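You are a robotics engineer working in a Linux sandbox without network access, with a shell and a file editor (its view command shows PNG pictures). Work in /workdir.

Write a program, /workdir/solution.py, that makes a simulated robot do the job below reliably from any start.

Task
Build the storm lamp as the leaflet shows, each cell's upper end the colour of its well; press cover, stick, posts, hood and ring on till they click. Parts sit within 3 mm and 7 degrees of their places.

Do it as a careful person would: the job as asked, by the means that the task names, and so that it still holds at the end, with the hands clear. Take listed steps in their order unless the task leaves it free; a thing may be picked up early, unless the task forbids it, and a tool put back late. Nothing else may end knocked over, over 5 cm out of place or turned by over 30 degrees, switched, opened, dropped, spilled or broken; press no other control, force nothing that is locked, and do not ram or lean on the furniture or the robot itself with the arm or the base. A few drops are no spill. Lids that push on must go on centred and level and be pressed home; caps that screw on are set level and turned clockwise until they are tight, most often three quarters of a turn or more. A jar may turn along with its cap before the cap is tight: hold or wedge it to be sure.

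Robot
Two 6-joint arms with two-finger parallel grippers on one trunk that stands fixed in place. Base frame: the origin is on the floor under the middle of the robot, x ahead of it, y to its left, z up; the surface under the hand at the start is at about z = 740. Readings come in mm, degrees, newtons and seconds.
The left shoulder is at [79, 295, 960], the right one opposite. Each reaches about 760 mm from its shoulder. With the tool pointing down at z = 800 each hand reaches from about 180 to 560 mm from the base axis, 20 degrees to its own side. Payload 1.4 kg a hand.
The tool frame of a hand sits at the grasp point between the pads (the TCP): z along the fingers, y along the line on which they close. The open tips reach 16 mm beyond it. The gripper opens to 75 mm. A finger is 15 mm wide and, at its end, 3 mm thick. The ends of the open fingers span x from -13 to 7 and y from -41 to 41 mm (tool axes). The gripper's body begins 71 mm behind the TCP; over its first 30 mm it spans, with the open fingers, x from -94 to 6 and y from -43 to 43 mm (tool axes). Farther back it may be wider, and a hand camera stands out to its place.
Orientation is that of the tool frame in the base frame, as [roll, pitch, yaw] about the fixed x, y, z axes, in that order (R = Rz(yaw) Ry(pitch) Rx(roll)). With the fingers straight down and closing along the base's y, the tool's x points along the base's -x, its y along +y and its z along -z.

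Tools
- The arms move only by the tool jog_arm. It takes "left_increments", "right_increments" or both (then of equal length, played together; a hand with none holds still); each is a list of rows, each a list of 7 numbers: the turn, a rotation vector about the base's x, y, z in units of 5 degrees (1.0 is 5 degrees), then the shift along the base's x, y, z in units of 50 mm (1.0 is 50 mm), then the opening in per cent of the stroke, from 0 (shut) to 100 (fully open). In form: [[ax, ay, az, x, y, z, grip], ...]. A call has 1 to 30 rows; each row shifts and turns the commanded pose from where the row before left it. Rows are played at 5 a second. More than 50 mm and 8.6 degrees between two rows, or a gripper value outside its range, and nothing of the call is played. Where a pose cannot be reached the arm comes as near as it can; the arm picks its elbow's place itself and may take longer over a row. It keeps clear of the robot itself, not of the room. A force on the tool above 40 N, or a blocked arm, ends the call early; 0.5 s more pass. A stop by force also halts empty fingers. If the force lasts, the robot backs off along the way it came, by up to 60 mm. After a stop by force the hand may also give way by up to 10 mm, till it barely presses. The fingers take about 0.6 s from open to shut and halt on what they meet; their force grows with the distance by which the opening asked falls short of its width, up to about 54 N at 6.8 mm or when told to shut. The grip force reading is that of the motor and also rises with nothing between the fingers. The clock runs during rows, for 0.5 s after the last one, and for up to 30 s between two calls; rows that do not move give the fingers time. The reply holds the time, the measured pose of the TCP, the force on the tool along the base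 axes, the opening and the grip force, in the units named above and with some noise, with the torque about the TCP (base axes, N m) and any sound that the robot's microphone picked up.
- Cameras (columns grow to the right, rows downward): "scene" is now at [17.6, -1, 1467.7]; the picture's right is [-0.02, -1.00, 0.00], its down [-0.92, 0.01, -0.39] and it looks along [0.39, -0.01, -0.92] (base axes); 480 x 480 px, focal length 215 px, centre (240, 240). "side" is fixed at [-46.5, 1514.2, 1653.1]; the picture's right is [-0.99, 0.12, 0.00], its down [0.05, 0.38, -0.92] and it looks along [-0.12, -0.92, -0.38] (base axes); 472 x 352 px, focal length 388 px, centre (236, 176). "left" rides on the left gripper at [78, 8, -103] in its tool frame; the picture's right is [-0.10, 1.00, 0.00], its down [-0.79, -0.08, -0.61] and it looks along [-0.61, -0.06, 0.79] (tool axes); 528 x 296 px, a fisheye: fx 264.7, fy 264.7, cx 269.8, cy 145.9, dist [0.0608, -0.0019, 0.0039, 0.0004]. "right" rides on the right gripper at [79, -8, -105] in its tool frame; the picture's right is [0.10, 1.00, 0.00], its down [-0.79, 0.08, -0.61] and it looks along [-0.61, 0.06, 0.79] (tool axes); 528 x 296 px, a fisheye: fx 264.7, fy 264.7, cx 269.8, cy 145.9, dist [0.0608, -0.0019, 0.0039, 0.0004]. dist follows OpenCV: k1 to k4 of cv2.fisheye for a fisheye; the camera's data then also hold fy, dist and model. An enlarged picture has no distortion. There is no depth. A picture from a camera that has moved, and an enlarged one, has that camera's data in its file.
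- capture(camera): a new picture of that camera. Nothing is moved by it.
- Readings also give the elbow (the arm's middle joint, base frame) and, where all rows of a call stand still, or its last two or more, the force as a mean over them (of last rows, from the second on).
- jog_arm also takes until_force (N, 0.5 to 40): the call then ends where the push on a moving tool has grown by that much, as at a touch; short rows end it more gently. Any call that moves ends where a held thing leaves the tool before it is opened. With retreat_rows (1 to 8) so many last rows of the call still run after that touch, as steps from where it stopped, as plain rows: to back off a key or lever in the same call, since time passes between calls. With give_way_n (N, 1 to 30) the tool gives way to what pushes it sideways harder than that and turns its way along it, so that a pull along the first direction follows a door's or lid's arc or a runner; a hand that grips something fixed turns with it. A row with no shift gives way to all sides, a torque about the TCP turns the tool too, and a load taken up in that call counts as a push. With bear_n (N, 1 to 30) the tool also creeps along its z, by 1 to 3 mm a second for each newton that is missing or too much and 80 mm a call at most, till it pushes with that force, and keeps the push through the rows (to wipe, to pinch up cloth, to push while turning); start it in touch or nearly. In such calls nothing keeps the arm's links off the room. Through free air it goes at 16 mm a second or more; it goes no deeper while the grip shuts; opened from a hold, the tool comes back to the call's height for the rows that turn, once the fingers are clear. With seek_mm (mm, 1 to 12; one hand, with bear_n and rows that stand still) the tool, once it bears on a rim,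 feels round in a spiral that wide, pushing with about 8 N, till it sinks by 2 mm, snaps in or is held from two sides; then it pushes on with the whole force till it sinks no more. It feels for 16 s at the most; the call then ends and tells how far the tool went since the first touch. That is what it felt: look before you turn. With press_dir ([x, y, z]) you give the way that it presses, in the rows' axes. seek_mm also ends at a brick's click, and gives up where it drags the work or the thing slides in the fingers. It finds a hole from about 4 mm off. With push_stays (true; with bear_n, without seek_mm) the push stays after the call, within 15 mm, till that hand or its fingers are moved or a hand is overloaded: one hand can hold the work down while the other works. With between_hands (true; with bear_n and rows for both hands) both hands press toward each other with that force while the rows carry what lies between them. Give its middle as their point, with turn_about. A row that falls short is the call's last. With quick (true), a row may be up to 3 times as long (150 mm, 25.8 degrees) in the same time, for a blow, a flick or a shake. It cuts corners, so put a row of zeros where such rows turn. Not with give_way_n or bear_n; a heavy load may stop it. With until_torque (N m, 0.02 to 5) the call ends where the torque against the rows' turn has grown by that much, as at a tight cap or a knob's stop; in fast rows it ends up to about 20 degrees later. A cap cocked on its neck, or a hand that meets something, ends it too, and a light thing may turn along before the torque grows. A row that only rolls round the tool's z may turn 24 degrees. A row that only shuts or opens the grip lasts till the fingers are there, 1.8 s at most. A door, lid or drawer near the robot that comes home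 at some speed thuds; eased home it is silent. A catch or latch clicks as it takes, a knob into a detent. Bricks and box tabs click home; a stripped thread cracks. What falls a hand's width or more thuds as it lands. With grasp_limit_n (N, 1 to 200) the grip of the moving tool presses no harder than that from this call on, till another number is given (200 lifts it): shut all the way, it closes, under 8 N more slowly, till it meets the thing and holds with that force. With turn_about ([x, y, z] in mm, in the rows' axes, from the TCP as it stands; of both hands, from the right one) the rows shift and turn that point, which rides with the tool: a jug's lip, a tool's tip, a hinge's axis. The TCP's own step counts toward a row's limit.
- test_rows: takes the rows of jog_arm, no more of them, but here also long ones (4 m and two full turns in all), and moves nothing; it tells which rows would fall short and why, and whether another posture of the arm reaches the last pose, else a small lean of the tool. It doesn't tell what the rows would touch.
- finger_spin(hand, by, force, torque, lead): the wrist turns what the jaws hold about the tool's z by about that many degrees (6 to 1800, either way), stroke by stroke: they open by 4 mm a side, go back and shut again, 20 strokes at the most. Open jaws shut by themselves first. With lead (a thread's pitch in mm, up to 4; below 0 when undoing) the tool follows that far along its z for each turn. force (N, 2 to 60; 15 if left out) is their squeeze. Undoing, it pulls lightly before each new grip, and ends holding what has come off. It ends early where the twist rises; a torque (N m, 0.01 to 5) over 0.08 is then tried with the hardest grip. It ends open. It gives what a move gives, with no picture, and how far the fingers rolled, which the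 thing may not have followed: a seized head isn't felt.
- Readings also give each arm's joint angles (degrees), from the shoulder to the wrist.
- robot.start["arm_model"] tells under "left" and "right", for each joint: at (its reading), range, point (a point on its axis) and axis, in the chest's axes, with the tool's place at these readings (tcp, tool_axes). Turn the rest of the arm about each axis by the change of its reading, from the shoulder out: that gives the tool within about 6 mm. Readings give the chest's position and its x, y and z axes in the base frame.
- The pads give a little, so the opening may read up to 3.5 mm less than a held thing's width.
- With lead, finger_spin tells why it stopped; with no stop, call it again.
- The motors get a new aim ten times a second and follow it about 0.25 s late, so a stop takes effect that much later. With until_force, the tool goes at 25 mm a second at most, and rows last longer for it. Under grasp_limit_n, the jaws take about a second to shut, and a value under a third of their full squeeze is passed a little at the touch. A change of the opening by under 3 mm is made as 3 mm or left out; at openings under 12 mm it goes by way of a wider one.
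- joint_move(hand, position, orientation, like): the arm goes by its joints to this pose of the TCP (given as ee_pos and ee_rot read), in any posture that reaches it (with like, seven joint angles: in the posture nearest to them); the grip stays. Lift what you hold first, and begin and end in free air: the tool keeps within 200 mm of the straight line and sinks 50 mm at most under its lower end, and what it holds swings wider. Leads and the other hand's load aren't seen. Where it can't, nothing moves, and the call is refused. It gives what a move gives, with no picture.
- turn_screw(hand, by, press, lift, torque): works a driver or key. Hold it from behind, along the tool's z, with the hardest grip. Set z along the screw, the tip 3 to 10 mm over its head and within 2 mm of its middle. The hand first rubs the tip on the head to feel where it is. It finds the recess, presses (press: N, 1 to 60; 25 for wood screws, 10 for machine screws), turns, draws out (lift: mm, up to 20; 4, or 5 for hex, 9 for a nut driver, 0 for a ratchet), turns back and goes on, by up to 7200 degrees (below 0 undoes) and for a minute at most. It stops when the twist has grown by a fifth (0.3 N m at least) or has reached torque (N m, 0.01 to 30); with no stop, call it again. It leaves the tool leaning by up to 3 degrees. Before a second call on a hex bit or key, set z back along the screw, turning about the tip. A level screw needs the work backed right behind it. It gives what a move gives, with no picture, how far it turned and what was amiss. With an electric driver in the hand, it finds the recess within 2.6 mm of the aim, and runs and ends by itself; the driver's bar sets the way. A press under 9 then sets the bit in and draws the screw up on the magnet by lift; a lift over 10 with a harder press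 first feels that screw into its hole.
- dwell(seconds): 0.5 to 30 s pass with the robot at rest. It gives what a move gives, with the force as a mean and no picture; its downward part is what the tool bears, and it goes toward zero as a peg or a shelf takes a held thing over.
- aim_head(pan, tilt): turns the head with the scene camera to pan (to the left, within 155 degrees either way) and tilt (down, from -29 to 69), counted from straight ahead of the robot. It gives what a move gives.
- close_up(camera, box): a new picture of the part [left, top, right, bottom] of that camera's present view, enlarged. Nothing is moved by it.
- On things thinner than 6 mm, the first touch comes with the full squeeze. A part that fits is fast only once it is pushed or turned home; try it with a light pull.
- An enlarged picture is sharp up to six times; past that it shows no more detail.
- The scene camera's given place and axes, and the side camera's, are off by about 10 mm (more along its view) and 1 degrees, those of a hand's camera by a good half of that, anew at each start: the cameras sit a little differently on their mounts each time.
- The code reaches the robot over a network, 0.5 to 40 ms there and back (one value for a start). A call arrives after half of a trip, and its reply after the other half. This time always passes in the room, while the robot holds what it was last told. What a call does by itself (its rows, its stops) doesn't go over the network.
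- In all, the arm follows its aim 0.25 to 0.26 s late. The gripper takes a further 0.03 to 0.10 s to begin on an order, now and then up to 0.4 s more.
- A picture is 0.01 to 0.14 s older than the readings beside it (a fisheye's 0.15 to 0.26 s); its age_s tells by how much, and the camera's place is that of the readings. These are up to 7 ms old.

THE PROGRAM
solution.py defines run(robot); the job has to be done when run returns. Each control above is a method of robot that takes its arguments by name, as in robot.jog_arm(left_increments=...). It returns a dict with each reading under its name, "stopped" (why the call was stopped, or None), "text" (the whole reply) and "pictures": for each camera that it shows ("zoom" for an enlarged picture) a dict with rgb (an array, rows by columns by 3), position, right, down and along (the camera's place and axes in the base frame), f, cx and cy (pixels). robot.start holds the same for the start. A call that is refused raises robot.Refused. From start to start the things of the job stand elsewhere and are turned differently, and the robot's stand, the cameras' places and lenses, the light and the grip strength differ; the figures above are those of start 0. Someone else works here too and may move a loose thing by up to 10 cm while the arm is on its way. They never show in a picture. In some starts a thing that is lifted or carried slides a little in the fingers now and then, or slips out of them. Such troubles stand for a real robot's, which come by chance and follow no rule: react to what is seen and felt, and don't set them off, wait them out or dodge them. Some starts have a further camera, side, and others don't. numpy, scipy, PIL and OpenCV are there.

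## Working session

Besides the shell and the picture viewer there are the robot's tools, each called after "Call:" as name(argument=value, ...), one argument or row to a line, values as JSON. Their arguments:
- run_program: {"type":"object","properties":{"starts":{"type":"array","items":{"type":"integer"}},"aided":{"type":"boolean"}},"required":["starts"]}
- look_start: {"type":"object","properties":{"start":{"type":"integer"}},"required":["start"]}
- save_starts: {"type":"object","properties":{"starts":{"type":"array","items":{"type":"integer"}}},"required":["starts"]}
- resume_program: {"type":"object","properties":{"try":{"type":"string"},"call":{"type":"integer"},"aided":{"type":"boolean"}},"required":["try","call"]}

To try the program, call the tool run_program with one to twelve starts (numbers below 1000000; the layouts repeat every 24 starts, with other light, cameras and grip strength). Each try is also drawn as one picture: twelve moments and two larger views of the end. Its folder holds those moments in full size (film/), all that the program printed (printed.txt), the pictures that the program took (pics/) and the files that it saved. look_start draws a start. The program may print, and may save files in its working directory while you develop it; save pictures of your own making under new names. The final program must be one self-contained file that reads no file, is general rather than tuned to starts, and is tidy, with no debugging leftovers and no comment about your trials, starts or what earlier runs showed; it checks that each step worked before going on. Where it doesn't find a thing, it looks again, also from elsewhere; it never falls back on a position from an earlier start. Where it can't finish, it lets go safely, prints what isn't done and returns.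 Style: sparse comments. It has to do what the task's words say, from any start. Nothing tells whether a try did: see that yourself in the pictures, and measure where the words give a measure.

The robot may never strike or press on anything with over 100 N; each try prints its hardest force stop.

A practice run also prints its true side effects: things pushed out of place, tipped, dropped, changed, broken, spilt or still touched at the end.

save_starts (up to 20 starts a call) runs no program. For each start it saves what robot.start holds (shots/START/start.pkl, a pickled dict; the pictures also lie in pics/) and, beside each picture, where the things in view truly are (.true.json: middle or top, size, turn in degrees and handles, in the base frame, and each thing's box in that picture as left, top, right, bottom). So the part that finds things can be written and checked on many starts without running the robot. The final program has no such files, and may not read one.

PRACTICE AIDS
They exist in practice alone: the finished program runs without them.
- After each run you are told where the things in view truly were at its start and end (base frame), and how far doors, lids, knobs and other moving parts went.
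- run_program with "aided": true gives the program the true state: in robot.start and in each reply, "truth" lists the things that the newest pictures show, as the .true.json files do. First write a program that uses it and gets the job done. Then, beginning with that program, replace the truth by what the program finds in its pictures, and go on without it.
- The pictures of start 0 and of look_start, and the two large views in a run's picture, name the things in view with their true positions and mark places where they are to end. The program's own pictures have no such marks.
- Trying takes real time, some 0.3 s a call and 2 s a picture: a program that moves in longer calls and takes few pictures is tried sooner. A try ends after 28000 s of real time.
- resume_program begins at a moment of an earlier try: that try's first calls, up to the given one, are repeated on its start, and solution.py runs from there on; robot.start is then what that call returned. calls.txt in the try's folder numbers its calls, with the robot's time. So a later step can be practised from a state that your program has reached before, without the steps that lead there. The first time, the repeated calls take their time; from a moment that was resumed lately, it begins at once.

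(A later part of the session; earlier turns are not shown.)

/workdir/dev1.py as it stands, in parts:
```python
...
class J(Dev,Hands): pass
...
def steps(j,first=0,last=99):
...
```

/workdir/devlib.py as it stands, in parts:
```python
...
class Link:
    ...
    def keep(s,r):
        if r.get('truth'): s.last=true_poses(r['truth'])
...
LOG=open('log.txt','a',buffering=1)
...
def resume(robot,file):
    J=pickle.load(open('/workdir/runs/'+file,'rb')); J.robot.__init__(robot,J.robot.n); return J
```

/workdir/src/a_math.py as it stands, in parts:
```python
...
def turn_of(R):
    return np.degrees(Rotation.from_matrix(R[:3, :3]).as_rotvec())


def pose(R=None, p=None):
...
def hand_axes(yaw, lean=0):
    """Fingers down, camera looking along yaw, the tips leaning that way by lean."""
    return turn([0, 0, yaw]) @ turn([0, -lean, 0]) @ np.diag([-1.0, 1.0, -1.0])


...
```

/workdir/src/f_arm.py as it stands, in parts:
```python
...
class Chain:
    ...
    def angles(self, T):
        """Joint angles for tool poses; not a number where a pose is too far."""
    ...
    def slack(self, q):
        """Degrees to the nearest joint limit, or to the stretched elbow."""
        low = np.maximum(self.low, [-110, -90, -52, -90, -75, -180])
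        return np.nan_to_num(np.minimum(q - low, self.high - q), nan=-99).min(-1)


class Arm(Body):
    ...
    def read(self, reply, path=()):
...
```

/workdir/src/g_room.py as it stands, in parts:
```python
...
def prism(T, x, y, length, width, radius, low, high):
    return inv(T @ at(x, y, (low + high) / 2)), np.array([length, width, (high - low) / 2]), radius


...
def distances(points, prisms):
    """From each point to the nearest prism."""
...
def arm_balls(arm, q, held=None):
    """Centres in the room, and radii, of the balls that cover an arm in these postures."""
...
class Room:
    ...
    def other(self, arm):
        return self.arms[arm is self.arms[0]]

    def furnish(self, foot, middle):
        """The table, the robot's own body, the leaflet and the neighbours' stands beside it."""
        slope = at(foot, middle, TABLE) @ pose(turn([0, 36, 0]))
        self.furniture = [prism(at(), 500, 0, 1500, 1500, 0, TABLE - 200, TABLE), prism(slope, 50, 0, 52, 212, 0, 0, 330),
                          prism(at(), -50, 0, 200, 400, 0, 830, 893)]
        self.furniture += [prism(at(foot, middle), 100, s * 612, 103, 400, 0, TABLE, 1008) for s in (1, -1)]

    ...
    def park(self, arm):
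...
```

```bash
cd /workdir; cat src/f_arm.py src/g_room.py
```

```text
# ---------------------------------------------------------------- arms

JOINTS = [0, 1, 3, 4, 5, 6]
SQUARE = np.array([0.0, 0, 90, 90, 90, 0])
AXES = np.eye(3)[[2, 1, 1, 1, 0, 2]]
STIFFNESS = np.radians([80, 80, 80, 10, 10, 10])
FLEX = np.array([0, 0.05, -0.02, 0.43, 1.2, 0])
PLAY = np.array([0.17, 0.08, 0.03, 0.05, 0.09, 0.08])
SCATTER = np.array([0.12, 0.16, 0.17, 0.14, 0.12, 0.13])
DRIFT = 0.13
STROKE, TIP = 75.0, 14.0


def links(axes, points, angles):
    """How each link of a chain has moved when its joints have turned by these angles."""
    K = np.cross(np.eye(3), axes[:, None])
    a = np.radians(angles)[..., None, None]
    M = np.zeros(a.shape[:-2] + (4, 4))
    M[..., :3, :3] = np.eye(3) + np.sin(a) * K + (1 - np.cos(a)) * (K @ K)
    M[..., :3, 3] = points - (M[..., :3, :3] @ points[..., None])[..., 0]
    M[..., 3, 3] = 1
    for j in range(1, 6):
        M[..., j, :, :] = M[..., j - 1, :, :] @ M[..., j, :, :]
    return M


class Chain:
    """Kinematics from the shoulder; angles count from the posture with all axes square."""

    def __init__(self, start, side):
        model = start["arm_model"][side]
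        axes, points = unit(np.array(model["axis"])[JOINTS]), np.array(model["point"])[JOINTS]
        M = links(axes, points, SQUARE - np.array(model["at"])[JOINTS])
        self.signs = np.sign(np.einsum("jab,jb,ja->j", M[:, :3, :3], axes, AXES))
        self.low, self.high = np.sort((np.array(model["range"])[JOINTS].T - SQUARE) * self.signs, axis=0)
        self.shoulder = pose(p=points[0] + start["chest position"])
        self.points = np.array([apply(T, p) for T, p in zip(M, points)]) - points[0]
        self.points[4] = self.points[5] = self.points[5, 0], 0, self.points[4, 2]
        self.tool = pose(hand_axes(0), apply(M[5], model["tcp"]) - points[0])

    def pose(self, q):
        return links(AXES, self.points, q)[..., 5, :, :] @ self.tool

    def axes(self, q):
        M = links(AXES, self.points, q)
        return ((M[..., :3, :3] @ AXES[..., None])[..., 0],
                (M[..., :3, :3] @ self.points[..., None])[..., 0] + M[..., :3, 3], M[..., 5, :, :] @ self.tool)

    def rates(self, q, point=(0, 0, 0)):
        """Shift of a point of the tool, and the tool's turn, for a degree of each joint."""
        axes, points, T = self.axes(q)
        return np.vstack([np.radians(np.cross(axes, apply(T, point) - points)).T, axes.T])

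    def weight(self, q):
        """The torque of the arm's own weight on each joint."""
        axes, P, T = self.axes(q)
        P = np.moveaxis(P, -2, 0)
        loads = ((1, 12, (P[1] + P[2]) / 2), (2, 10, (P[2] + P[3]) / 2), (3, 7, P[4]),
                 (5, 8, (T @ [-30, 0, -100, 1])[..., :3]))
        return sum((np.arange(6) <= last) * (np.cross(np.moveaxis(centre - P, 0, -2), -force * UP) * axes).sum(-1)
                   for last, force, centre in loads) / 1000

    def angles(self, T):
        """Joint angles for tool poses; not a number where a pose is too far."""
        M = T @ inv(self.tool)
        wrist = M[..., :3, :3] @ self.points[4] + M[..., :3, 3]
        heading = np.arctan2(wrist[..., 1], wrist[..., 0])
        c, s = np.cos(heading)[..., None], np.sin(heading)[..., None]
        row0, row1 = c * M[..., 0, :3] + s * M[..., 1, :3], c * M[..., 1, :3] - s * M[..., 0, :3]
        pitch = np.arctan2(row0[..., 2], M[..., 2, 2])
        flat = self.points[:, 0] + 1j * self.points[:, 2]
        upper, fore, last = np.diff(flat[1:5])
        aim = np.hypot(wrist[..., 0], wrist[..., 1]) + 1j * wrist[..., 2] - flat[1] - last * np.exp(-1j * pitch)
        with np.errstate(invalid="ignore"):
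            bend = np.arccos((abs(aim) ** 2 - abs(upper) ** 2 - abs(fore) ** 2) / (2 * abs(upper) * abs(fore)))
            elbow = np.angle(fore / upper) + bend
            lift = np.angle((upper + fore * np.exp(-1j * elbow)) / aim)
        return np.degrees(np.stack([heading, lift, elbow, pitch - lift - elbow,
                                    -np.arcsin(np.clip(row1[..., 2], -1, 1)),
                                    np.arctan2(row1[..., 0], row1[..., 1])], -1))

    def slack(self, q):
        """Degrees to the nearest joint limit, or to the stretched elbow."""
        low = np.maximum(self.low, [-110, -90, -52, -90, -75, -180])
        return np.nan_to_num(np.minimum(q - low, self.high - q), nan=-99).min(-1)


class Arm(Body):
    """The true tool frame of one arm, and the driving of it against its friction."""

    def __init__(self, world, robot, side):
        self.robot, self.side, self.chain = robot, side, Chain(robot.start, side)
        stand = Body(world, "stand", None, nudge(self.chain.shoulder, [4, 0, -1, 0, -0.8, 0]), (7, 4, 3, 0.3, 0.3, 0.5))
        super().__init__(world, "hand", stand, np.eye(4), (1, 0.4, 0.4, 1.8, 2, 2) + (DRIFT,) * 6)
        self.error = np.array([0, 0, 0.5] + [0.0] * 9)
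        self.q, self.play, self.learnt = None, np.zeros(6), np.zeros((2, 6))
        self.read(robot.start)
        self.command, self.opening, self.load = self.read_pose, STROKE, None
        self.mount = inv(self.read_pose) @ Picture(robot.start["pictures"][side]).read
        self.camera = Body(world, "camera", self, self.mount, (3.5, 3.5, 7, 0.6, 0.6, 0.6))

    def correct(self, d):
        self.error += d
        q = self.q + self.bias(self.q) + self.play
        self.T, J = self.chain.pose(q), self.chain.rates(q)
        self.rates = np.tile(np.vstack([self.T[:3, :3].T @ J[:3], self.T[:3, :3].T @ J[3:]]), 2)

    def bias(self, q):
        return self.error[:6] + self.error[6:] + FLEX * self.chain.weight(q)

    def read(self, reply, path=()):
        side, chain = self.side, self.chain
        self.read_pose = pose(Rotation.from_euler("xyz", reply[side + "_ee_rot"], degrees=True).as_matrix(),
                              reply[side + "_ee_pos"])
        self.width = reply[side + "_width"]
        self.force = np.array(reply.get(side + "_mean force", reply[side + "_contact_force"]))
        q = (np.array(reply[side + "_joint angles"])[JOINTS] - SQUARE) * chain.signs
        q += np.linalg.pinv(chain.rates(q)[:3]) @ (self.read_pose - chain.shoulder @ chain.pose(q))[:3, 3]
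        steps = np.diff([q if self.q is None else self.q, *path, q], axis=0)
        for d in steps:
            self.play = np.clip(self.play - d, -PLAY, PLAY)
        moved, P = np.abs(steps).sum(0), self.world.P
        keep, cols = np.exp(-moved / 15), np.arange(6, 12) + self.cols.start
        P[cols] *= keep[:, None]
        P[:, cols] *= keep
        P[cols, cols] += DRIFT ** 2 * (1 - keep ** 2) + 0.04 ** 2 * np.minimum(1, moved / 0.3)
        self.error[6:] *= keep
        self.q = q
        self.correct(0)

    def posture(self, T):
        """The joint readings at which the tool truly has these poses."""
        q = self.chain.angles(inv(self.parent.T) @ T)
        return q - self.bias(q) - self.play

    def pose_at(self, q):
        return self.parent.T @ self.chain.pose(q + self.bias(q) + self.play)

    def lag(self, q, way):
        """How far the command must lead joints that move this way (0: that are to rest)."""
        weight = self.chain.weight(q)
        friction = [0.38, 0.3, 0.3, 0.55, 0.64, 0.66] + np.abs(weight) * [0, 0.12, 0.125, 0.3, 0.2, 0.2]
        sag = [0, -0.07, -0.1, 0.12, 0, 0] + weight * [0, -0.01, -0.02, -0.23, -0.97, -0.3]
        return sag + self.learnt[0] + way * (friction + self.learnt[1])

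    def rows(self, commands):
        """The rows that take the commanded pose through these joint commands."""
        rows, last = [], self.command
        for T in self.chain.shoulder @ self.chain.pose(np.array(commands)):
            shift, spin = T[:3, 3] - last[:3, 3], turn_of(T[:3, :3] @ last[:3, :3].T)
            n = int(max(norm(shift) / 48, norm(spin) / 8.3)) + 1
            rows += [[*map(float, spin / n / 5), *map(float, shift / n / 50), self.opening / STROKE * 100]] * n
            last = T
        return rows, last

    def commands(self, path, push=None):
        steps = np.diff([self.q, *path], axis=0)
        ways = np.sign(steps) * (np.abs(steps).sum(0) > 0.06)
        commands = np.array(path) + self.lag(np.array(path), ways)
        if push:
            force, point = push
            torque = np.degrees(self.chain.rates(path[-1], point)[:3].T @ force) / 1000
            commands += np.linspace(0, 1, len(path) + 1)[1:, None] * torque / STIFFNESS
        return commands, ways[-1]

    def allowed(self, path):
        """Whether the robot's own check lets the arm take this path."""
        commands = self.commands(path)[0]
        rows = self.rows(commands[::-1][::len(path) // 24 + 1][::-1])[0]
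        return "every row" in self.robot.test_rows(**{self.side + "_increments": rows[:30]})["text"]

    def jog(self, rows, path=(), **options):
        """Play rows; returns the reply's text, and whether all of them were played."""
        text = ""
        for i in range(0, len(rows), 30):
            reply = self.robot.jog_arm(**{self.side + "_increments": rows[i:i + 30]}, **options)
            text += reply["text"]
            whole = not reply["stopped"] and "out of reach" not in reply["text"]
            if not whole:
                break
        self.read(reply, path if whole else ())
        if not whole:
            self.command = self.read_pose
        if self.load is not None and self.opening == 0 and self.width < self.load.width / 2 - 1:
            raise Dropped(self)
        return text, whole

    def drive(self, path, push=None, rest=2, learn=True):
        """Follow a path of joint readings, at its end with a force on a point of the tool."""
        commands, way = self.commands(path, push)
        rows, self.command = self.rows(commands)
        text, whole = self.jog(rows + [[0] * 6 + rows[-1][6:]] * rest, path)
        if not whole and not push:
            raise Trouble("the %s arm was stopped" % self.side)
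        if learn and not push:
            short = np.clip(path[-1] - self.q, -0.8, 0.8) * np.abs(way)
            self.learnt = np.clip(self.learnt + [0.2 * short, 0.15 * short * way], -0.9, 0.9)
        return text

    def straight(self, T, pace=6):
        """The path of a straight move of the tool to T, at pace mm a row."""
        here = self.place()
        d = gap(here, T)
        n = int(max(norm(d[:3]) / pace, norm(d[3:]) / 4)) + 2
        path = self.posture(np.array([nudge(here, d * (k + 1) / n) for k in range(n)]))
        if self.chain.slack(path).min() < min(1, self.chain.slack(self.q) - 0.5):
            raise Trouble("out of the %s arm's reach" % self.side)
        return path

    def move(self, T, pace=6, **options):
        return self.drive(self.straight(T, pace), **options)

    def trim(self, T, point, slack, tries=5):
        """Bring a point of the tool onto its place at T by the fewest joints; slack per axis in mm and degrees."""
        for attempt in range(tries + 1):
            here = self.place()
            miss = np.r_[apply(T, point) - apply(here, point), turn_of(T[:3, :3] @ here[:3, :3].T)] / slack
            if norm(miss) < 1 or attempt == tries:
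                return attempt
            J, options = self.chain.rates(self.q, point) / np.array(slack)[:, None], []
            for use in itertools.product((0, 1), repeat=6):
                A = J * use
                d = np.linalg.solve(A.T @ A + 0.02 * np.eye(6), A.T @ miss)
                if any(use) and (np.abs(d) > 0.07).sum() == sum(use):
                    options.append((norm(miss - A @ d) ** 2 + ((A * SCATTER) ** 2).sum(), d))
            if not options:
                return attempt
            d = min(options, key=lambda option: option[0])[1]
            d += (self.play + np.sign(d) * PLAY) * (d != 0)
            self.drive([self.q + d / 2, self.q + d])

    def grip(self, opening, force=200):
        self.opening = min(opening, STROKE)
        self.jog([[0] * 6 + [self.opening / STROKE * 100]] * (7 if opening == 0 else 4), grasp_limit_n=force)


# ---------------------------------------------------------------- keeping clear

# Balls that cover a finger (z, thickness, the x of each), the gripper and the links (link, x, z, radius).
FINGER = ((12.5, 3.2, (5.5, 1, -3.8)), (7, 4.5, (4.2, -2.5, -9.5)), (1, 6, (2.5, -6, -15)), (-8, 8.5, (1, -11, -22)),
          (-18, 12, (0, -15, -29)), (-30, 16, (-2, -20, -38)), (-45, 22, (-4, -28, -52)), (-60, 26, (-6, -32, -58, -80)))
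GRIPPER = ([(x, y, -86, 22) for x in (-12, -44, -76) for y in (-28, 0, 28)] + [(-44, 0, z, 34) for z in (-120, -160)]
           + [(87, 0, -113, 28), (50, 0, -125, 16), (15, 0, -128, 16)])
LINKS = ([(1, 20, z, 48) for z in (120, 180, 240, 305)] + [(2, x, 365, 46) for x in (60, 110, 160, 210, 265)]
         + [(3, 305, 335, 34), (3, 333, 291, 40), (4, 265, 310, 34)])


def prism(T, x, y, length, width, radius, low, high):
    return inv(T @ at(x, y, (low + high) / 2)), np.array([length, width, (high - low) / 2]), radius


def bulk(body, T=None):
    return [prism(body.place() if T is None else T, *piece) for piece in BULK[body.kind]]


def distances(points, prisms):
    """From each point to the nearest prism."""
    best = np.full(points.shape[:-1], 200.0)
    for T, half, radius in prisms:
        d = np.abs(points @ T[:3, :3].T + T[:3, 3]) - half
        flat = np.hypot(np.maximum(d[..., 0], 0), np.maximum(d[..., 1], 0))
        flat += np.minimum(np.maximum(d[..., 0], d[..., 1]), 0) - radius
        best = np.minimum(best, np.hypot(np.maximum(flat, 0), np.maximum(d[..., 2], 0))
                          + np.minimum(np.maximum(flat, d[..., 2]), 0))
    return best


def hand_balls(opening):
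    return np.array([(x, s * (opening + thick) / 2, z, thick / 2) for z, thick, xs in FINGER for x in xs for s in (1, -1)]
                    + GRIPPER)


def part_balls(kind, T):
    balls = []
    for x, y, length, _, radius, low, high in BULK[kind]:
        r = min(radius, 5, (high - low) / 2)
        around = np.arange(0, 2 * np.pi, 2 * np.pi / max(1, int(radius / 3) * (radius > r) + 3 * (radius > r)))
        balls += [(x + dx + (radius - r) * np.cos(a), y + (radius - r) * np.sin(a), z, r)
                  for z in np.linspace(low + r, high - r, int((high - low) / 22) + 2)
                  for a in around for dx in {-length, length}]
    balls = np.array(balls)
    return np.c_[apply(T, balls[:, :3]), balls[:, 3]]


def arm_balls(arm, q, held=None):
    """Centres in the room, and radii, of the balls that cover an arm in these postures."""
    if held is None:
        held = hand_balls(arm.width)
        if arm.load is not None:
            held = np.vstack([held, part_balls(arm.load.kind, arm.load.T)])
    M = arm.parent.T @ links(AXES, arm.chain.points, q + arm.error[:6])
    hand = np.swapaxes((M[..., 5, :, :] @ arm.chain.tool)[..., :3, :] @ np.c_[held[:, :3], np.ones(len(held))].T, -1, -2)
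    rest = np.stack([(M[..., link, :3, :] @ [x, 0, z, 1]) for link, x, z, _ in LINKS], -2)
    return np.concatenate([hand, rest], -2), np.r_[held[:, 3], [ball[3] for ball in LINKS]]


def apart(balls, others):
    """Room between two arms; the robot itself keeps all but their fingers well apart."""
    (A, a), (B, b) = balls, others
    A, a, B, b = A[..., a > 4, :], a[a > 4], B[b > 4], b[b > 4]
    d = np.sqrt(np.maximum((A ** 2).sum(-1)[..., None] + (B ** 2).sum(-1) - 2 * A @ B.T, 0))
    return (d - (a + 8 * (a > 15))[:, None] - b - 8 * (b > 15)).min((-1, -2))


def even_path(chain, corners, pace):
    """Postures along straight joint moves, about pace mm apart, closer at the ends; and the length."""
    fine = np.vstack([np.linspace(a, b, 12)[:-1] for a, b in zip(corners, corners[1:])] + [corners[-1]])
    steps = np.maximum(np.linalg.norm(np.diff(chain.pose(fine)[:, :3, 3], axis=0), axis=1),
                       6 * np.abs(np.diff(fine, axis=0)).max(1))
    s = np.r_[0, np.cumsum(steps + 1e-6)]
    t = np.linspace(0, 1, int(1.3 * s[-1] / pace) + 4)
    t = (t - 0.6 * np.sin(2 * np.pi * t) / (2 * np.pi)) * s[-1]
    return np.stack([np.interp(t, s, joint) for joint in fine.T], 1), s[-1]


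class Room:
    """The arms, the parts and the furniture, and safe ways between them."""

    def __init__(self, robot):
        self.robot, self.world = robot, World()
        self.arms = [Arm(self.world, robot, side) for side in ("left", "right")]
        self.parts, self.furniture = [], []
        self.random = np.random.default_rng(0)

    def other(self, arm):
        return self.arms[arm is self.arms[0]]

    def furnish(self, foot, middle):
        """The table, the robot's own body, the leaflet and the neighbours' stands beside it."""
        slope = at(foot, middle, TABLE) @ pose(turn([0, 36, 0]))
        self.furniture = [prism(at(), 500, 0, 1500, 1500, 0, TABLE - 200, TABLE), prism(slope, 50, 0, 52, 212, 0, 0, 330),
                          prism(at(), -50, 0, 200, 400, 0, 830, 893)]
        self.furniture += [prism(at(foot, middle), 100, s * 612, 103, 400, 0, TABLE, 1008) for s in (1, -1)]

    def obstacles(self, *skip):
        return self.furniture + [piece for part in self.parts if part not in skip and part.parent not in self.arms
                                 for piece in bulk(part)]

    def clearance(self, arm, q, obstacles, held=None):
        centres, radii = arm_balls(arm, q, held)
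        return (distances(centres, obstacles) - radii).min(-1)

    def elbow_room(self, arm, q, held=None):
        other = self.other(arm)
        return apart(arm_balls(arm, q, held), arm_balls(other, other.q))

    def raised(self, arm, q, height):
        """A posture that holds the tool higher, leaning and drawn in where it must be."""
        T = arm.pose_at(q)
        out = turn([0, 0, q[0]])
        for lean, back in ((0, 0), (10, 10), (20, 20), (30, 30), (45, 40), (60, 50)):
            high = arm.posture(pose(turn(-lean * out[:, 1]) @ T[:3, :3], T[:3, 3] + height * UP - back * out[:, 0]))
            if arm.chain.slack(high) > 5:
                return high
        return q

    def routes(self, arm, goal):
        heights = (0, 35, 70, 110, 160)
        ups, downs = ([q] + [self.raised(arm, q, h) for h in heights[1:]] for q in (arm.q, goal))
        ways = [[arm.q, up, down, goal] for up in ups for down in downs]
        yield from sorted(ways, key=lambda way: even_path(arm.chain, way, 100)[1])
        for _ in range(150):
            up, down = (side[self.random.integers(4)] for side in (ups, downs))
            via = up + (down - up) * self.random.random() + self.random.normal([0, -12, -5, -10, 0, 0], [18, 15, 15, 20, 12, 20])
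            if arm.chain.slack(via) > 5:
                yield [arm.q, up, via, down, goal]

    def plan_travel(self, arm, goal):
        """A clear path, over the tops of loose parts if there is one."""
        obstacles, found = self.obstacles(), []
        for count, corners in enumerate(self.routes(arm, goal)):
            path, length = even_path(arm.chain, corners, 12)
            centres, radii = balls = arm_balls(arm, path)
            other = self.other(arm)
            room = np.minimum((distances(centres, obstacles) - radii).min(-1), apart(balls, arm_balls(other, other.q)))
            away = [np.linalg.norm(centres[:, 0] - centres[end, 0], axis=1) for end in (0, -1)]
            if (room > np.minimum(16, np.minimum(room[0] + 0.25 * away[0], room[-1] + 0.25 * away[1])) - 2).all():
                low = (centres[..., 2] - radii).min(-1)
                aside = [np.linalg.norm(centres[:, 0, :2] - centres[end, 0, :2], axis=1) for end in (0, -1)]
                wanted = np.minimum(TABLE + 95, np.minimum(low[0] + 0.8 * aside[0], low[-1] + 0.8 * aside[1]))
                dip = max(0, (wanted - low).max() - 4)
                found.append((length + 15 * dip, count, corners))
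                if dip == 0 and len(found) > 2 or dip == 0 and count == 0:
                    break
            if count > 24 and len(found) > 2:
                break
        for _, _, corners in sorted(found)[:4]:
            path = even_path(arm.chain, corners, 36)[0][1:]
            if arm.allowed(path):
                return path

    def travel(self, arm, goal, *later):
        """Take an arm to a posture, first parking the other one if it is in the way there or later."""
        path = self.plan_travel(arm, goal) if self.elbow_room(arm, np.array([goal, *later])).min() > 5 else None
        if path is None:
            self.park(self.other(arm))
            path = self.plan_travel(arm, goal)
        if path is None:
            raise Trouble("no clear way for the %s arm" % arm.side)
        arm.drive(path)

    def park(self, arm):
        out = np.sign(arm.parent.T[1, 3])
        for heading in (10, -10, 30):
            goal = np.array([out * heading, 0, -8, -20, 0, 0])
            path = self.plan_travel(arm, goal)
            if path is not None:
                return arm.drive(path)
        raise Trouble("the %s arm cannot get out of the way" % arm.side)
```

```bash
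cd /workdir; cat src/h_eyes.py src/j_job.py dev1.py devlib.py lib.py
```

```text
# ---------------------------------------------------------------- looking

class Eyes(Room):
    """Pictures of the hand cameras, fitted into the filter."""

    def __init__(self, robot):
        super().__init__(robot)
        self.lens = {arm: Picture(robot.start["pictures"][arm.side]) for arm in self.arms}

    def picture(self, arm, point=None, radius=0):
        """The whole view, or an enlarged one of radius mm round a point of the room."""
        if point is None:
            pic = Picture(self.robot.capture(camera=arm.side)["pictures"][arm.side])
        else:
            lens, P = self.lens[arm], apply(inv(arm.camera.place()), point)
            half = int(np.clip(lens.f * np.arctan(radius / norm(P)), 44, 147))
            x, y = np.clip(lens.pixel(P), half, lens.limit - half).astype(int).tolist()
            reply = self.robot.close_up(camera=arm.side, box=[x - half, y - half, x + half, y + half])
            pic = Picture(reply["pictures"]["zoom"])
        pic.arm = arm
        return pic

    def scenery(self, camera, *skip):
        """What may hide a part from a camera."""
        things = [(part.shape, part.place(camera)) for part in self.parts if part not in skip]
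        return things + [(hand_shape(round(arm.width), True), arm.place(camera)) for arm in self.arms if arm not in skip]

    def match(self, pic, body, shape, T, doubt, others):
        """The best fit of a shape near the pose T; None where the picture should not show it."""
        edges = Edges(pic, shape, T, others)
        if len(edges.u) < 14:
            return None
        J = edges.rates()
        blur, start = np.sqrt(((J @ doubt) * J).sum(1).mean()), T
        if blur > 3.5:
            draws = self.random.multivariate_normal(np.zeros(6), doubt, int(min(24, 2 * blur)))
            guesses = [T] + [nudge(T, 1.3 * d) for d in draws]
            start = search(pic, shape, guesses, 2.5 * blur * edges.mm, others)[0][1]
        return refine(pic, shape, T, np.linalg.inv(6 * doubt), others, np.clip(1.5 * blur, 2, 4), start)

    def sense(self, pic, body, least=0.2):
        """Fit one body in a picture and correct the filter. Returns the score, or None if it is out of view."""
        camera = pic.arm.camera
        shape = hand_shape(round(body.width), False) if body in self.arms else body.shape
        T = body.place(camera)
        doubt = body.doubt(camera) + variance([0.4, 0.4, 0.4, 0.3, 0.3, 0.3])
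        sight = self.match(pic, body, shape, T, doubt, self.scenery(camera, body))
        if sight is None:
            return None
        sight.line = inv(sight.T)[:3, 3]
        error = variance([0.15, 0.15, 0.15, 0.2, 0.2, 0.2]) * (9 if body in self.arms else 1)
        error[:3, :3] += np.outer(sight.line, sight.line) * 0.003 ** 2
        info = np.linalg.solve(np.eye(6) + sight.info @ error, sight.info)
        sight.surprise = body.surprise(camera, sight.T, info)
        self.note(pic, body, shape, T, sight)
        if sight.score < least:
            return sight.score
        body.observe(camera, sight.T, info / max(1, sight.surprise / 15))
        return sight.score

    def note(self, *args):
        pass

    def look(self, arm, point, radius, *bodies):
        pic = self.picture(arm, point, radius)
        return [self.sense(pic, body) for body in bodies]

    def viewpoint(self, arm, point, distance, avoid=None):
        """A clear posture from which the arm's camera sees a point, from the side of the direction avoid."""
        n, draw = 400, self.random.uniform
        heading = np.degrees(np.arctan2(*(point - arm.parent.T[:3, 3])[1::-1]))
        R = np.array([hand_axes(heading + yaw, lean) for yaw, lean in zip(draw(-70, 70, n), draw(0, 50, n))])
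        sights = unit(np.c_[-np.tan(np.radians(draw(20, 32, n))), draw(-0.25, 0.25, n), np.ones(n)])
        reach = distance * draw(1, 1.5, n)
        T = np.tile(np.eye(4), (n, 1, 1))
        T[:, :3, :3] = R
        T[:, :3, 3] = point - (R @ (arm.mount[:3, 3] + sights * reach[:, None])[..., None])[..., 0]
        q, lines = arm.posture(T), (R @ sights[..., None])[..., 0]
        ok = np.flatnonzero(arm.chain.slack(q) > 6)
        q, lines, reach = q[ok], lines[ok], reach[ok]
        cost = reach / 100 + np.abs(q - arm.q).max(1) / 100
        if avoid is not None:
            cost += 4 * (lines @ avoid) ** 2
        room = np.minimum(self.clearance(arm, q, self.obstacles()), self.elbow_room(arm, q) - 5)
        centres, radii = arm_balls(self.other(arm), self.other(arm).q)
        for i in np.argsort(cost + np.maximum(0, 30 - room) / 10):
            along = np.clip((point - centres) @ lines[i], 25, reach[i])
            hidden = np.linalg.norm(point - along[:, None] * lines[i] - centres, axis=1) < radii + 12
            if room[i] > 12 and not hidden[radii > 7].any():
                yield q[i]

    def view(self, arm, point, distance, avoid=None):
        for q in itertools.islice(self.viewpoint(arm, point, distance, avoid), 3):
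            path = self.plan_travel(arm, q)
            if path is not None:
                arm.drive(path)
                return True
        return False


# ---------------------------------------------------------------- handling

PAD = np.array([0.5, 0, 10])
LEANS = (0, 10, 20, 30)
YAWS = np.arange(0, 360, 15)


def grasp(kind, yaw, lean):
    """The tool's pose in the frame of a part that it takes from above."""
    R = hand_axes(yaw, lean)
    height = GRIPS[kind][1] + (R @ (PAD - [7, 0, TIP]))[2]
    return pose(R, height * UP - R @ PAD)


def lifted(T, height):
    return at(z=height) @ T


def top_of(kind):
    return max(piece[-1] for piece in BULK[kind])


class Hands(Eyes):
    """Taking parts and putting them in."""

    def costs(self, arm, poses, heights, opening, obstacles, pressed=False):
        """How awkward each pose is, with the straight way up from it; infinite where it cannot be had."""
        q = arm.posture(np.array([[lifted(T, h) for h in heights] for T in poses]))
        slack = arm.chain.slack(q).min(1)
        cost, ok = np.full(len(poses), np.inf), slack > 4
        if ok.any():
            q = q[ok]
            room = self.clearance(arm, q, obstacles, hand_balls(opening)).min(1)
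            cost[ok] = (np.maximum(0, 16 - slack[ok]) / 6) ** 2 + (np.maximum(0, 7 - room) / 3) ** 2 + (q[:, 0, 5] / 80) ** 2
            cost[ok] += np.where(room < 0, 1000 - room, 0)
            if pressed:
                cost[ok] += [(norm(np.degrees(arm.chain.rates(one[0])[2, 3:])) / 50) ** 2 for one in q]
        return cost

    def plan(self, part, seats, arms):
        """The best arm, grasp and seat for a part that stands upright."""
        kind, best = part.kind, (1000, None)
        opening = min(STROKE, GRIPS[kind][0] + 22)
        rise = top_of(kind) - GRIPS[kind][1] + 25
        free = kind not in ("cover", "hood", "ring", "base")
        yaws = (45, 135, 225, 315) if kind == "base" else YAWS
        obstacles = self.obstacles(part)
        for arm, lean in itertools.product(arms, LEANS):
            grasps = [grasp(kind, yaw, lean) for yaw in yaws]
            take = self.costs(arm, [part.place() @ G for G in grasps], (0, rise / 2, rise), opening, obstacles)
            if take.min() > best[0]:
                continue
            for seat in seats:
                high = SEATS[kind][2]
                give = self.costs(arm, [self.base.place() @ seat @ G for G in grasps], (0, high / 2, high),
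                                  GRIPS[kind][0] + 6, obstacles, kind in CLICKS)
                i, j = (take.argmin(), give.argmin()) if free else [(take + give).argmin()] * 2
                cost = take[i] + give[j] + ((lean - 8) / 20) ** 2
                if cost < best[0]:
                    best = cost, (arm, grasps[i], seat @ at(yaw=yaws[j] - yaws[i]))
        if best[1] is None:
            raise Trouble("the %s cannot be reached" % kind)
        self.say("plan", kind, best[0])
        return best[1]

    def pick(self, arm, part, G):
        kind = part.kind
        width, low, squeeze = GRIPS[kind]
        rise = top_of(kind) - low + 25
        hover = arm.posture(lifted(part.place() @ G, rise))
        arm.opening = min(STROKE, width + 22)
        self.travel(arm, hover, arm.posture(part.place() @ G))
        for height in (rise, rise - 20, 0):
            if height < rise:
                arm.move(lifted(part.place() @ G, height))
            part.loosen([1, 1, 0, 0, 0, 1])
            score, = self.look(arm, apply(part.place(), part.shape.middle), part.shape.size + 18, part)
            if not score or score < 0.2:
                raise Trouble("the %s is not where it was" % kind)
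            arm.trim(lifted(part.place() @ G, height), PAD, [1.5, 1.5, 4 if height else 1.5, 1.5, 1.5, 3] , 3)
        arm.grip(0, squeeze)
        self.say("width", arm.width)
        if not width - 5 < arm.width < width + 3:
            arm.grip(width + 22)
            arm.move(lifted(arm.place(), rise))
            raise Trouble("the fingers missed the %s" % kind)
        self.hold(arm, part, width)
        arm.move(lifted(arm.place(), 30), 4)
        self.check_hold(arm)

    def hold(self, arm, part, width):
        """The shut fingers have set the part's axis midway between them."""
        T = part.place(arm)
        pad = apply(inv(T), PAD)[2] * UP
        R = swing(T[:3, 2], T[:3, 2] * [1, 0, 1]) @ T[:3, :3]
        T = pose(R, apply(T, pad) * [1, 0, 1] - R @ pad)
        part.put(arm, T, [1, 0.5, 1, 1, 2, 2], inv(T) @ pose(p=PAD))
        arm.load, part.width = part, width

    def check_hold(self, arm):
        part = arm.load
        part.loosen([1, 0.2, 1.5, 0.5, 3, 2], inv(part.T) @ pose(p=PAD))
        score, = self.look(arm, apply(part.place(), part.shape.middle), part.shape.size + 10, part)
        if not score or score < 0.2:
            raise Trouble("the %s is not in the fingers" % part.kind)

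    def lamp(self):
        return [self.base] + [part for part in self.parts if part.parent is self.base]

    def watch(self, arm, seat, helper):
        """See the held part and the lamp together, from the holding hand and from the other one."""
        part = arm.load
        foot, mouth = part.place()[:3, 3], apply(self.base.place() @ seat, SEATS[part.kind][1] * UP)
        for eye in [arm] + [self.other(arm)] * helper:
            self.look(eye, (foot + mouth) / 2, 62 + norm(foot - mouth) / 2, *self.lamp(), part)
        return gap(self.base.place() @ seat, part.place())

    def put_in(self, arm, seat):
        part, kind = arm.load, arm.load.kind
        _, mouth, high = SEATS[kind]

        def aim(height):
            return self.base.place() @ seat @ at(z=height) @ inv(part.T)

        self.travel(arm, arm.posture(aim(high)), arm.posture(aim(0)))
        self.check_hold(arm)
        helper = self.view(self.other(arm), apply(self.base.place() @ seat, mouth * UP), 220,
                           unit(part.place()[:3, 3] - arm.camera.place()[:3, 3]))
        slack = [0.6, 0.6, 1.5, 0.8, 0.8, 0.8 if kind in ("cover", "hood", "ring") else 4]
        self.base.loosen([1, 1, 0, 0, 0, 1])
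        self.say("high", self.watch(arm, seat, helper))
        arm.trim(aim(high), part.T[:3, 3], np.multiply(slack, 2))
        for attempt in range(5):
            arm.move(aim(mouth + 3), 4)
            for _ in range(3):
                self.say("over", self.watch(arm, seat, helper))
                if arm.trim(aim(mouth + 3), part.T[:3, 3], slack) == 0:
                    break
            arm.move(aim(mouth - 5), 2, learn=False)
            self.base.loosen([0.7, 0.7, 0, 0, 0, 0.7])
            part.loosen([0.3, 0.1, 0.3, 0.3, 1, 0.5], inv(part.T) @ pose(p=PAD))
            off = self.watch(arm, seat, helper)
            self.say("in", off, arm.force)
            if off[2] < mouth - 2:
                break
        else:
            raise Trouble("the %s does not go in" % kind)
        text = arm.move(aim(0), 3, learn=False)
        self.say("down", gap(self.base.place() @ seat, part.place()), arm.force, text)
        for force in (6, 12, 18, 24, 30, 35) if kind in CLICKS else (4,):
            T = arm.place()
            text = arm.drive([arm.q] * 2 + [arm.posture(lifted(T, -1))], push=(-force * UP, part.T[:3, 3]))
            self.say("press", force, gap(self.base.place() @ seat, part.place()), arm.force, text)
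            if "click" in text:
                break
        arm.drive([arm.q] * 2, learn=False)
        self.say("end", self.watch(arm, seat, helper), arm.force)
        arm.load = None
        part.put(self.base, seat, [0.4, 0.4, 1, 0.5, 0.5, 1])
        arm.grip(GRIPS[kind][0] + 10)
        arm.move(lifted(arm.place(), top_of(kind) - GRIPS[kind][1] + 20), 4)
        self.base.loosen([1, 1, 0, 0, 0, 1])
        self.look(arm, part.place()[:3, 3], 80, *self.lamp())
        self.say("left at", gap(seat, part.T))

    def say(self, *words):
        pass

    def fit(self, part, *seats):
        arm, G, seat = self.plan(part, seats, self.arms)
        self.pick(arm, part, G)
        self.put_in(arm, seat)
from devlib import *
from lay import layout
class J(Dev,Hands): pass
def begin(robot,start):
    j=J(Link(robot)); L=layout(start)
    for n,T,t in true_poses(L):
        if n=='board': T=T@at(yaw=90)
        j.parts.append(Body(j.world,n,None,T,[3,3,.2,.1,.1,3]))
    get=j.get=lambda k:[p for p in j.parts if k in p.kind]
    j.base=get('base')[0]; del j.get
    j.furnish(max(p.T[0,3] for p in j.parts if p.kind=='stick')+62,[p.T[1,3] for p in j.parts if p.kind=='stick'][0]-198)
    for a in j.arms:
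        j.park(j.other(a)); j.view(a,j.base.T[:3,3],220)
        j.look(a,apply(a.place(),[0,0,-10]),65,a); j.look(a,j.base.T[:3,3]+[0,0,20],80,j.base)
    return j
def steps(j,first=0,last=99):
    get=lambda k:[p for p in j.parts if k in p.kind]
    S=[(c,[at(x,y,5)]) for c,(x,y) in zip(get('black')+get('red'),[WELLS[i] for i in(0,2,1,3)])]
    S+=[(get(k)[0],[at(z=SEATS[k][0])]) for k in('cover','stick','reflector','globe')] if 1 else []
    S+=[(p,[at(x,0,SEATS['post'][0])]) for p,x in zip(get('post'),(POST_X,-POST_X))]
    S+=[(get('hood')[0],[at(z=SEATS['hood'][0],yaw=y) for y in(0,180)])]
    for i,(p,seats) in enumerate(S):
        if first<=i<=last:
            j.mark('s%d'%i); j.fit(p,*seats); j.versus(p,j.base)
    j.mark('s%d'%(last+1))
# development harness: logging, overlays, truth, checkpoints
from lib import *
class Link:
    def __init__(s,robot,n=0): s.r=robot; s.start=robot.start; s.n=n; s.truth={}; s.Refused=robot.Refused; s.keep(robot.start)
    def keep(s,r):
        if r.get('truth'): s.last=true_poses(r['truth'])
    def __getattr__(s,k):
        if k.startswith('_') or k in('r','last'): raise AttributeError(k)
        def f(**kw):
            s.n+=1; r=getattr(s.r,k)(**kw); s.keep(r); return r
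        return f
    def __getstate__(s): return {'n':s.n}
LOG=open('log.txt','a',buffering=1)
def fmt(w):
    if isinstance(w,str) and '\n' in w: return ' | '.join(l[:110] for l in w.split('\n') if not l.startswith(('left','right','chest','head','time','stops so')) or 'reach' in l)
    return '%.2f'%w if isinstance(w,float) else str(np.round(w,1)) if isinstance(w,np.ndarray) else str(w)
class Dev:
    def say(s,*w): print(s.robot.n,*map(fmt,w),file=LOG)
    def note(s,pic,body,shape,T,sight):
        print('   ',s.robot.n,pic.arm.side[0],body.kind,'score %.2f n %d sur %.0f'%(sight.score,sight.count,sight.surprise),gap(T,sight.T).round(1),file=LOG)
        os.makedirs('ov',exist_ok=True)
        pic.im=draw(pic,[(shape,sight.T)],1,s.scenery(pic.arm.camera,body),getattr(pic,'im',None),9,(255,0,255) if sight.score>.2 else (0,0,255))
        Image.fromarray(pic.im).save('ov/%04d.jpg'%s.robot.n,quality=88)
    def mark(s,name):
        pickle.dump(s,open('ck_%s_%d.pkl'%(name,s.robot.n),'wb')); s.say('=====',name,'t=%.0f'%time.process_time())
    def versus(s,*parts):
        for p in parts:
            c=[T for n,T,_ in getattr(s.robot,'last',[]) if n==p.kind]
            if c:
                T=min(c,key=lambda T:norm(T[:3,3]-p.place()[:3,3])); s.say('TRUE',p.kind,T[:3,3],yaw_of(T),'est-true',p.place()[:3,3]-T[:3,3])
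def resume(robot,file):
    J=pickle.load(open('/workdir/runs/'+file,'rb')); J.robot.__init__(robot,J.robot.n); return J
import glob,pickle,sys,time,os
_src=''.join(open(f).read() for f in sorted(glob.glob('/workdir/src/*.py')))
open('/tmp/_lamp_%d.py'%os.getuid(),'w').write(_src)
exec(compile(_src,'/tmp/_lamp_%d.py'%os.getuid(),'exec'))
from PIL import Image
np.set_printoptions(precision=2,suppress=True,linewidth=160)
def draw(pic,items,z=2,others=(),im=None,spacing=7,colour=None):
    if im is None: im=cv2.resize(pic.rgb,None,fx=z,fy=z,interpolation=cv2.INTER_CUBIC)
    for k,(M,T) in enumerate(items):
        e=Edges(pic,M,T,[o for o in list(items)+list(others) if o[1] is not T],spacing)
        for u in (e.u+.5)*z-.5: cv2.circle(im,tuple(np.round(u*16).astype(int)),int(10+5*z),colour or [(255,0,255),(0,255,255),(255,80,0),(0,0,255)][k%4],-1,cv2.LINE_AA,4)
    return im
def save(ims,name='pics/a.png',cols=3):
    h=max(i.shape[0] for i in ims);w=max(i.shape[1] for i in ims)
    M=np.zeros((h*((len(ims)+cols-1)//cols),w*min(cols,len(ims)),3),np.uint8)
    for k,i in enumerate(ims): M[k//cols*h:k//cols*h+i.shape[0],k%cols*w:k%cols*w+i.shape[1]]=i
    Image.fromarray(M).save('/workdir/'+name)
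def bundle(build,par,free,views,Ls=(3,2.5,2,1.5,1.2,1,1,1),pw=None):
    par=dict(par); Ts=[v[1] for v in views]; N=len(free)+6*len(views)
    for L in Ls:
        Js=[];Os=[];Ws=[]; M=build(par); Ms=[(build({**par,k:par[k]+1e-3}),build({**par,k:par[k]-1e-3})) for k in free]
        for i,v in enumerate(views):
            pic=v[0]; T=Ts[i]; e=Edges(pic,M,T,v[2] if len(v)>2 else (),4); eye=inv(T)[:3,3]
            J=np.zeros((len(e.u),N)); J[:,len(free)+6*i:][:,:6]=e.rates()
            from scipy.spatial import cKDTree
            for j,Mk in enumerate(Ms):
                for sg,M2 in zip((1,-1),Mk):
                    P2=M2.outline(eye,4*e.mm)[0]; d,ix=cKDTree(P2).query(e.P)
                    col=((pic.pixel(apply(T,P2[ix]))-e.u)*e.n).sum(1)*1e3*sg
                    J[d<.01,j]=col[d<.01]
            o,w=e.steps(int(3*L+2),4); Js.append(J);Os.append(o);Ws.append(w)
        J=np.vstack(Js);o=np.vstack(Os);w=np.vstack(Ws);d=np.zeros(N)
        for _ in range(8):
            pull=w*np.exp(-.5*((o-(J@d)[:,None])/L)**2); aim=o[np.arange(len(o)),pull.argmax(1)]; W=pull.max(1)
            d=np.linalg.solve(J.T@(W[:,None]*J)+np.diag(np.r_[np.full(len(free),3.),np.tile(pw or [.3]*6,len(views))]),J.T@(W*aim))
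        for j,k in enumerate(free): par[k]+=d[j]
        Ts=[nudge(T,d[len(free)+6*i:][:6]) for i,T in enumerate(Ts)]
    return par,Ts,W.mean()
NAMES={'lamp base':'base','cell cover':'cover','lamp hood':'hood','light stick':'stick','reflector':'reflector','clear globe':'globe','guard post':'post','carrying ring':'ring','lamp parts board':'board'}
def true_poses(truth):
    out=[]
    for t in (truth['things'] if isinstance(truth,dict) else truth):
        n=NAMES.get(t['name'])
        if t['name']=='lamp cell': n='red cell' if t['tilt']<90 else 'black cell'
        if not n: continue
        T=at(*t['centre'],t['yaw'])
        if n=='ring': T=T@pose(turn([t['tilt'],0,0]))
        T=T@at(y=1 if n=='base' else 0,z=-t['size'][2]/2)
        out.append((n,T,t))
    return out
```

```bash
cd /workdir; cat solution.py; ls runs/016_start0; cat runs/016_start0/log.txt; cat runs/016_start0/calls.txt; cat runs/016_start0/printed.txt | tail -20
```

```text
import sys; sys.path.insert(0,'/workdir')
from dev1 import *
def run(robot):
    steps(begin(robot,0),0,4)
calls.txt
ck_s0_12.pkl
film
film.png
log.txt
ov
pics
printed.txt
solution.py
    5 l hand score 0.45 n 182 sur 6 [-9.4 -0.  13.  -0.4  0.1  0.6]
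    6 l base score 0.49 n 972 sur 2 [ 4.8 -3.5 -0.2  1.1 -0.6 -2.8]
    11 r hand score 0.42 n 193 sur 0 [ 0.4  1.7  0.7  0.1 -0.  -0.1]
    12 r base score 0.40 n 969 sur 1 [ 5.2 -1.4  4.4 -0.2 -1.1 -0.2]
12 ===== s0 t=2
12 plan black cell 0.02
1 0.2 s test_rows
2 3.9 s jog_arm
3 4.0 s test_rows
4 7.3 s jog_arm
5 7.4 s close_up
6 7.7 s close_up
7 8.3 s test_rows
8 13.0 s jog_arm
9 13.2 s test_rows
10 18.1 s jog_arm
11 18.1 s close_up
12 18.4 s close_up
13 19.1 s test_rows
14 19.2 s test_rows
15 19.2 s test_rows
16 19.2 s test_rows
17 20.8 s jog_arm
18 20.8 s test_rows
19 20.9 s test_rows
20 20.9 s test_rows
Traceback (most recent call last):
  File "solution.py", line 4, in run
    steps(begin(robot,0),0,4)
    ~~~~~^^^^^^^^^^^^^^^^^^^^
  File "/workdir/dev1.py", line 24, in steps
    j.mark('s%d'%i); j.fit(p,*seats); j.versus(p,j.base)
                     ~~~~~^^^^^^^^^^
  File "/tmp/_lamp_1000.py", line 1301, in fit
    self.pick(arm, part, G)
    ~~~~~~~~~^^^^^^^^^^^^^^
  File "/tmp/_lamp_1000.py", line 1202, in pick
    self.travel(arm, hover, arm.posture(part.place() @ G))
    ~~~~~~~~~~~^^^^^^^^^^^^^^^^^^^^^^^^^^^^^^^^^^^^^^^^^^^
  File "/tmp/_lamp_1000.py", line 1018, in travel
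    raise Trouble("no clear way for the %s arm" % arm.side)
lib.Trouble: no clear way for the right arm
```

View /workdir/start0/pics/000_scene.png

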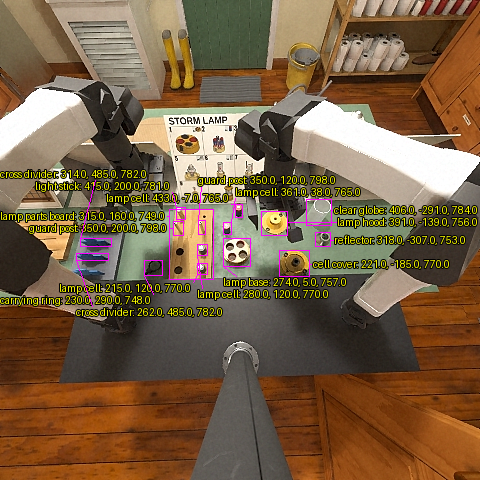

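```bash
cd /workdir; python - <<'E'
import re
s=open('devlib.py').read()
s=s.replace("s.n+=1; r=getattr(s.r,k)(**kw); s.keep(r); return r","s.n+=1; r=getattr(s.r,k)(**kw); s.keep(r)\n            if k=='test_rows' and 'every row' not in r['text']: print('   ',s.n,'TEST',r['text'][:600],file=LOG)\n            return r")
open('devlib.py','w').write(s)
E
cat > solution.py <<'E'
import sys; sys.path.insert(0,'/workdir')
from dev1 import *
def run(robot):
    j=resume(robot,'016_start0/ck_s0_12.pkl')
    steps(j,0,4)
E
```

```text
(no output)
```

Call:
resume_program(
  try="016_start0",
  call=12,
  aided=true,
)

```text
start 0: the program crashed; ended at 20 s after 8 calls; force stops 0; side effects: none; picture: runs/017_start0/film.png
truly, at the start (base frame, mm): lamp base middle [274.0, 5.0, 757.0], turned 101.0 degrees; lamp cell middle [433.0, -7.0, 765.0], turned -90.0 degrees; lamp cell middle [361.0, 38.0, 765.0], turned 112.0 degrees; lamp cell middle [215.0, 120.0, 770.0], turned 90.0 degrees; lamp cell middle [280.0, 120.0, 770.0], turned 90.0 degrees; reflector middle [318.0, -307.0, 753.0], turned 77.0 degrees; clear globe middle [406.0, -291.0, 784.0], turned -83.0 degrees; cell cover middle [221.0, -185.0, 770.0], turned -137.0 degrees; light stick middle [415.0, 200.0, 781.0], turned -90.0 degrees; guard post middle [350.0, 200.0, 798.0], turned -90.0 degrees; guard post middle [350.0, 120.0, 798.0], turned -90.0 degrees; lamp hood middle [391.0, -139.0, 756.0], turned -43.0 degrees; carrying ring middle [230.0, 290.0, 748.0], turned 51.0 degrees; lamp parts board middle [315.0, 160.0, 749.0], turned -90.0 degrees; cross divider middle [314.0, 485.0, 782.0], turned -90.0 degrees; cross divider middle [262.0, 485.0, 782.0], turned -90.0 degrees
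truly, at the end (base frame, mm): lamp base middle [274.0, 5.0, 757.0], turned 101.0 degrees; lamp cell middle [433.0, -7.0, 765.0], turned -90.0 degrees; lamp cell middle [361.0, 38.0, 765.0], turned 112.0 degrees; lamp cell middle [215.0, 120.0, 770.0], turned 90.0 degrees; lamp cell middle [280.0, 120.0, 770.0], turned 90.0 degrees; reflector middle [318.0, -307.0, 753.0], turned 77.0 degrees; clear globe middle [406.0, -291.0, 784.0], turned -83.0 degrees; cell cover middle [221.0, -185.0, 770.0], turned -137.0 degrees; light stick middle [415.0, 200.0, 781.0], turned -90.0 degrees; guard post middle [350.0, 200.0, 798.0], turned -90.0 degrees; guard post middle [350.0, 120.0, 798.0], turned -90.0 degrees; lamp hood middle [391.0, -139.0, 756.0], turned -43.0 degrees; carrying ring middle [230.0, 290.0, 748.0], turned 51.0 degrees; lamp parts board middle [315.0, 160.0, 749.0], turned -90.0 degrees; storm lamp leaflet middle [574.0, 2.0, 873.0], turned -90.0 degrees; short mould wall middle [370.0, 485.0, 771.0], turned -90.0 degrees
Traceback (most recent call last):
  File "solution.py", line 5, in run
    steps(j,0,4)
    ~~~~~^^^^^^^
  File "/workdir/dev1.py", line 24, in steps
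    j.mark('s%d'%i); j.fit(p,*seats); j.versus(p,j.base)
                     ~~~~~^^^^^^^^^^
  File "/tmp/_lamp_1000.py", line 1301, in fit
    self.pick(arm, part, G)
    ~~~~~~~~~^^^^^^^^^^^^^^
  File "/tmp/_lamp_1000.py", line 1202, in pick
    self.travel(arm, hover, arm.posture(part.place() @ G))
    ~~~~~~~~~~~^^^^^^^^^^^^^^^^^^^^^^^^^^^^^^^^^^^^^^^^^^^
  File "/tmp/_lamp_1000.py", line 1018, in travel
    raise Trouble("no clear way for the %s arm" % arm.side)
lib.Trouble: no clear way for the right arm
```

```bash
cd /workdir; cat runs/017_start0/log.txt | cut -c1-700
```

```text
12 ===== s0 t=0
12 plan black cell 0.02
    13 TEST right hand would fall short: row 17 (row 17: the arm would meet the robot's body; short by 8.0 mm and 1.0 degrees; no clear posture reaches the last pose from here)
    14 TEST right hand would fall short: row 16 (row 16: the arm would meet the robot's body; short by 6.0 mm and 1.0 degrees; no clear posture reaches the last pose from here)
    15 TEST right hand would fall short: row 14, 15 (row 14: the arm would meet the robot's body; short by 3.0 mm and 0.0 degrees; no clear posture reaches the last pose from here)
    18 TEST right hand would fall short: row 17 (row 17: the arm would meet the robot's body; short by 8.0 mm and 1.0 degrees; no clear posture reaches the last pose from here)
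    19 TEST right hand would fall short: row 16 (row 16: the arm would meet the robot's body; short by 6.0 mm and 1.0 degrees; no clear posture reaches the last pose from here)
    20 TEST right hand would fall short: row 14, 15 (row 14: the arm would meet the robot's body; short by 3.0 mm and 0.0 degrees; no clear posture reaches the last pose from here)
```

```bash
cd /workdir; cat > solution.py <<'E'
import sys; sys.path.insert(0,'/workdir')
from dev1 import *
def run(robot):
    j=J(Link(robot)); plate=[prism(at(), -50, 0, 200, 400, 0, 830, 893)]
    rng=np.random.default_rng(1); out=[]
    for a in j.arms[::-1][:1]:
        j.furnish(900,0)
        j.park(j.other(a))
        while len(out)<220:
            T=pose(hand_axes(rng.uniform(-100,130),rng.uniform(0,30)),[rng.uniform(170,330),rng.uniform(-470,200),rng.uniform(760,900)])
            q=a.chain.angles(inv(a.chain.shoulder)@T)
            if not a.chain.slack(q)>6: continue
            c,r=arm_balls(a,q); d=distances(c,plate)-r
            if not -5<d.min()<75: continue
            mid=pose(T[:3,:3],T[:3,3]*[0,1,1]+[max(T[0,3],300),0,40])
            qm=a.chain.angles(inv(a.chain.shoulder)@mid)
            if not a.chain.slack(qm)>3: continue
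            rows=[];last=a.command
            for U in (mid,T):
                rows.append([*map(float,turn_of(U[:3,:3]@last[:3,:3].T)/5),*map(float,(U[:3,3]-last[:3,3])/50),100]); last=U
            t=robot.test_rows(right_increments=rows)['text']
            out.append((q,T,c,r,d,t))
    pickle.dump(out,open('body.pkl','wb'))
E
```

```text
(no output)
```

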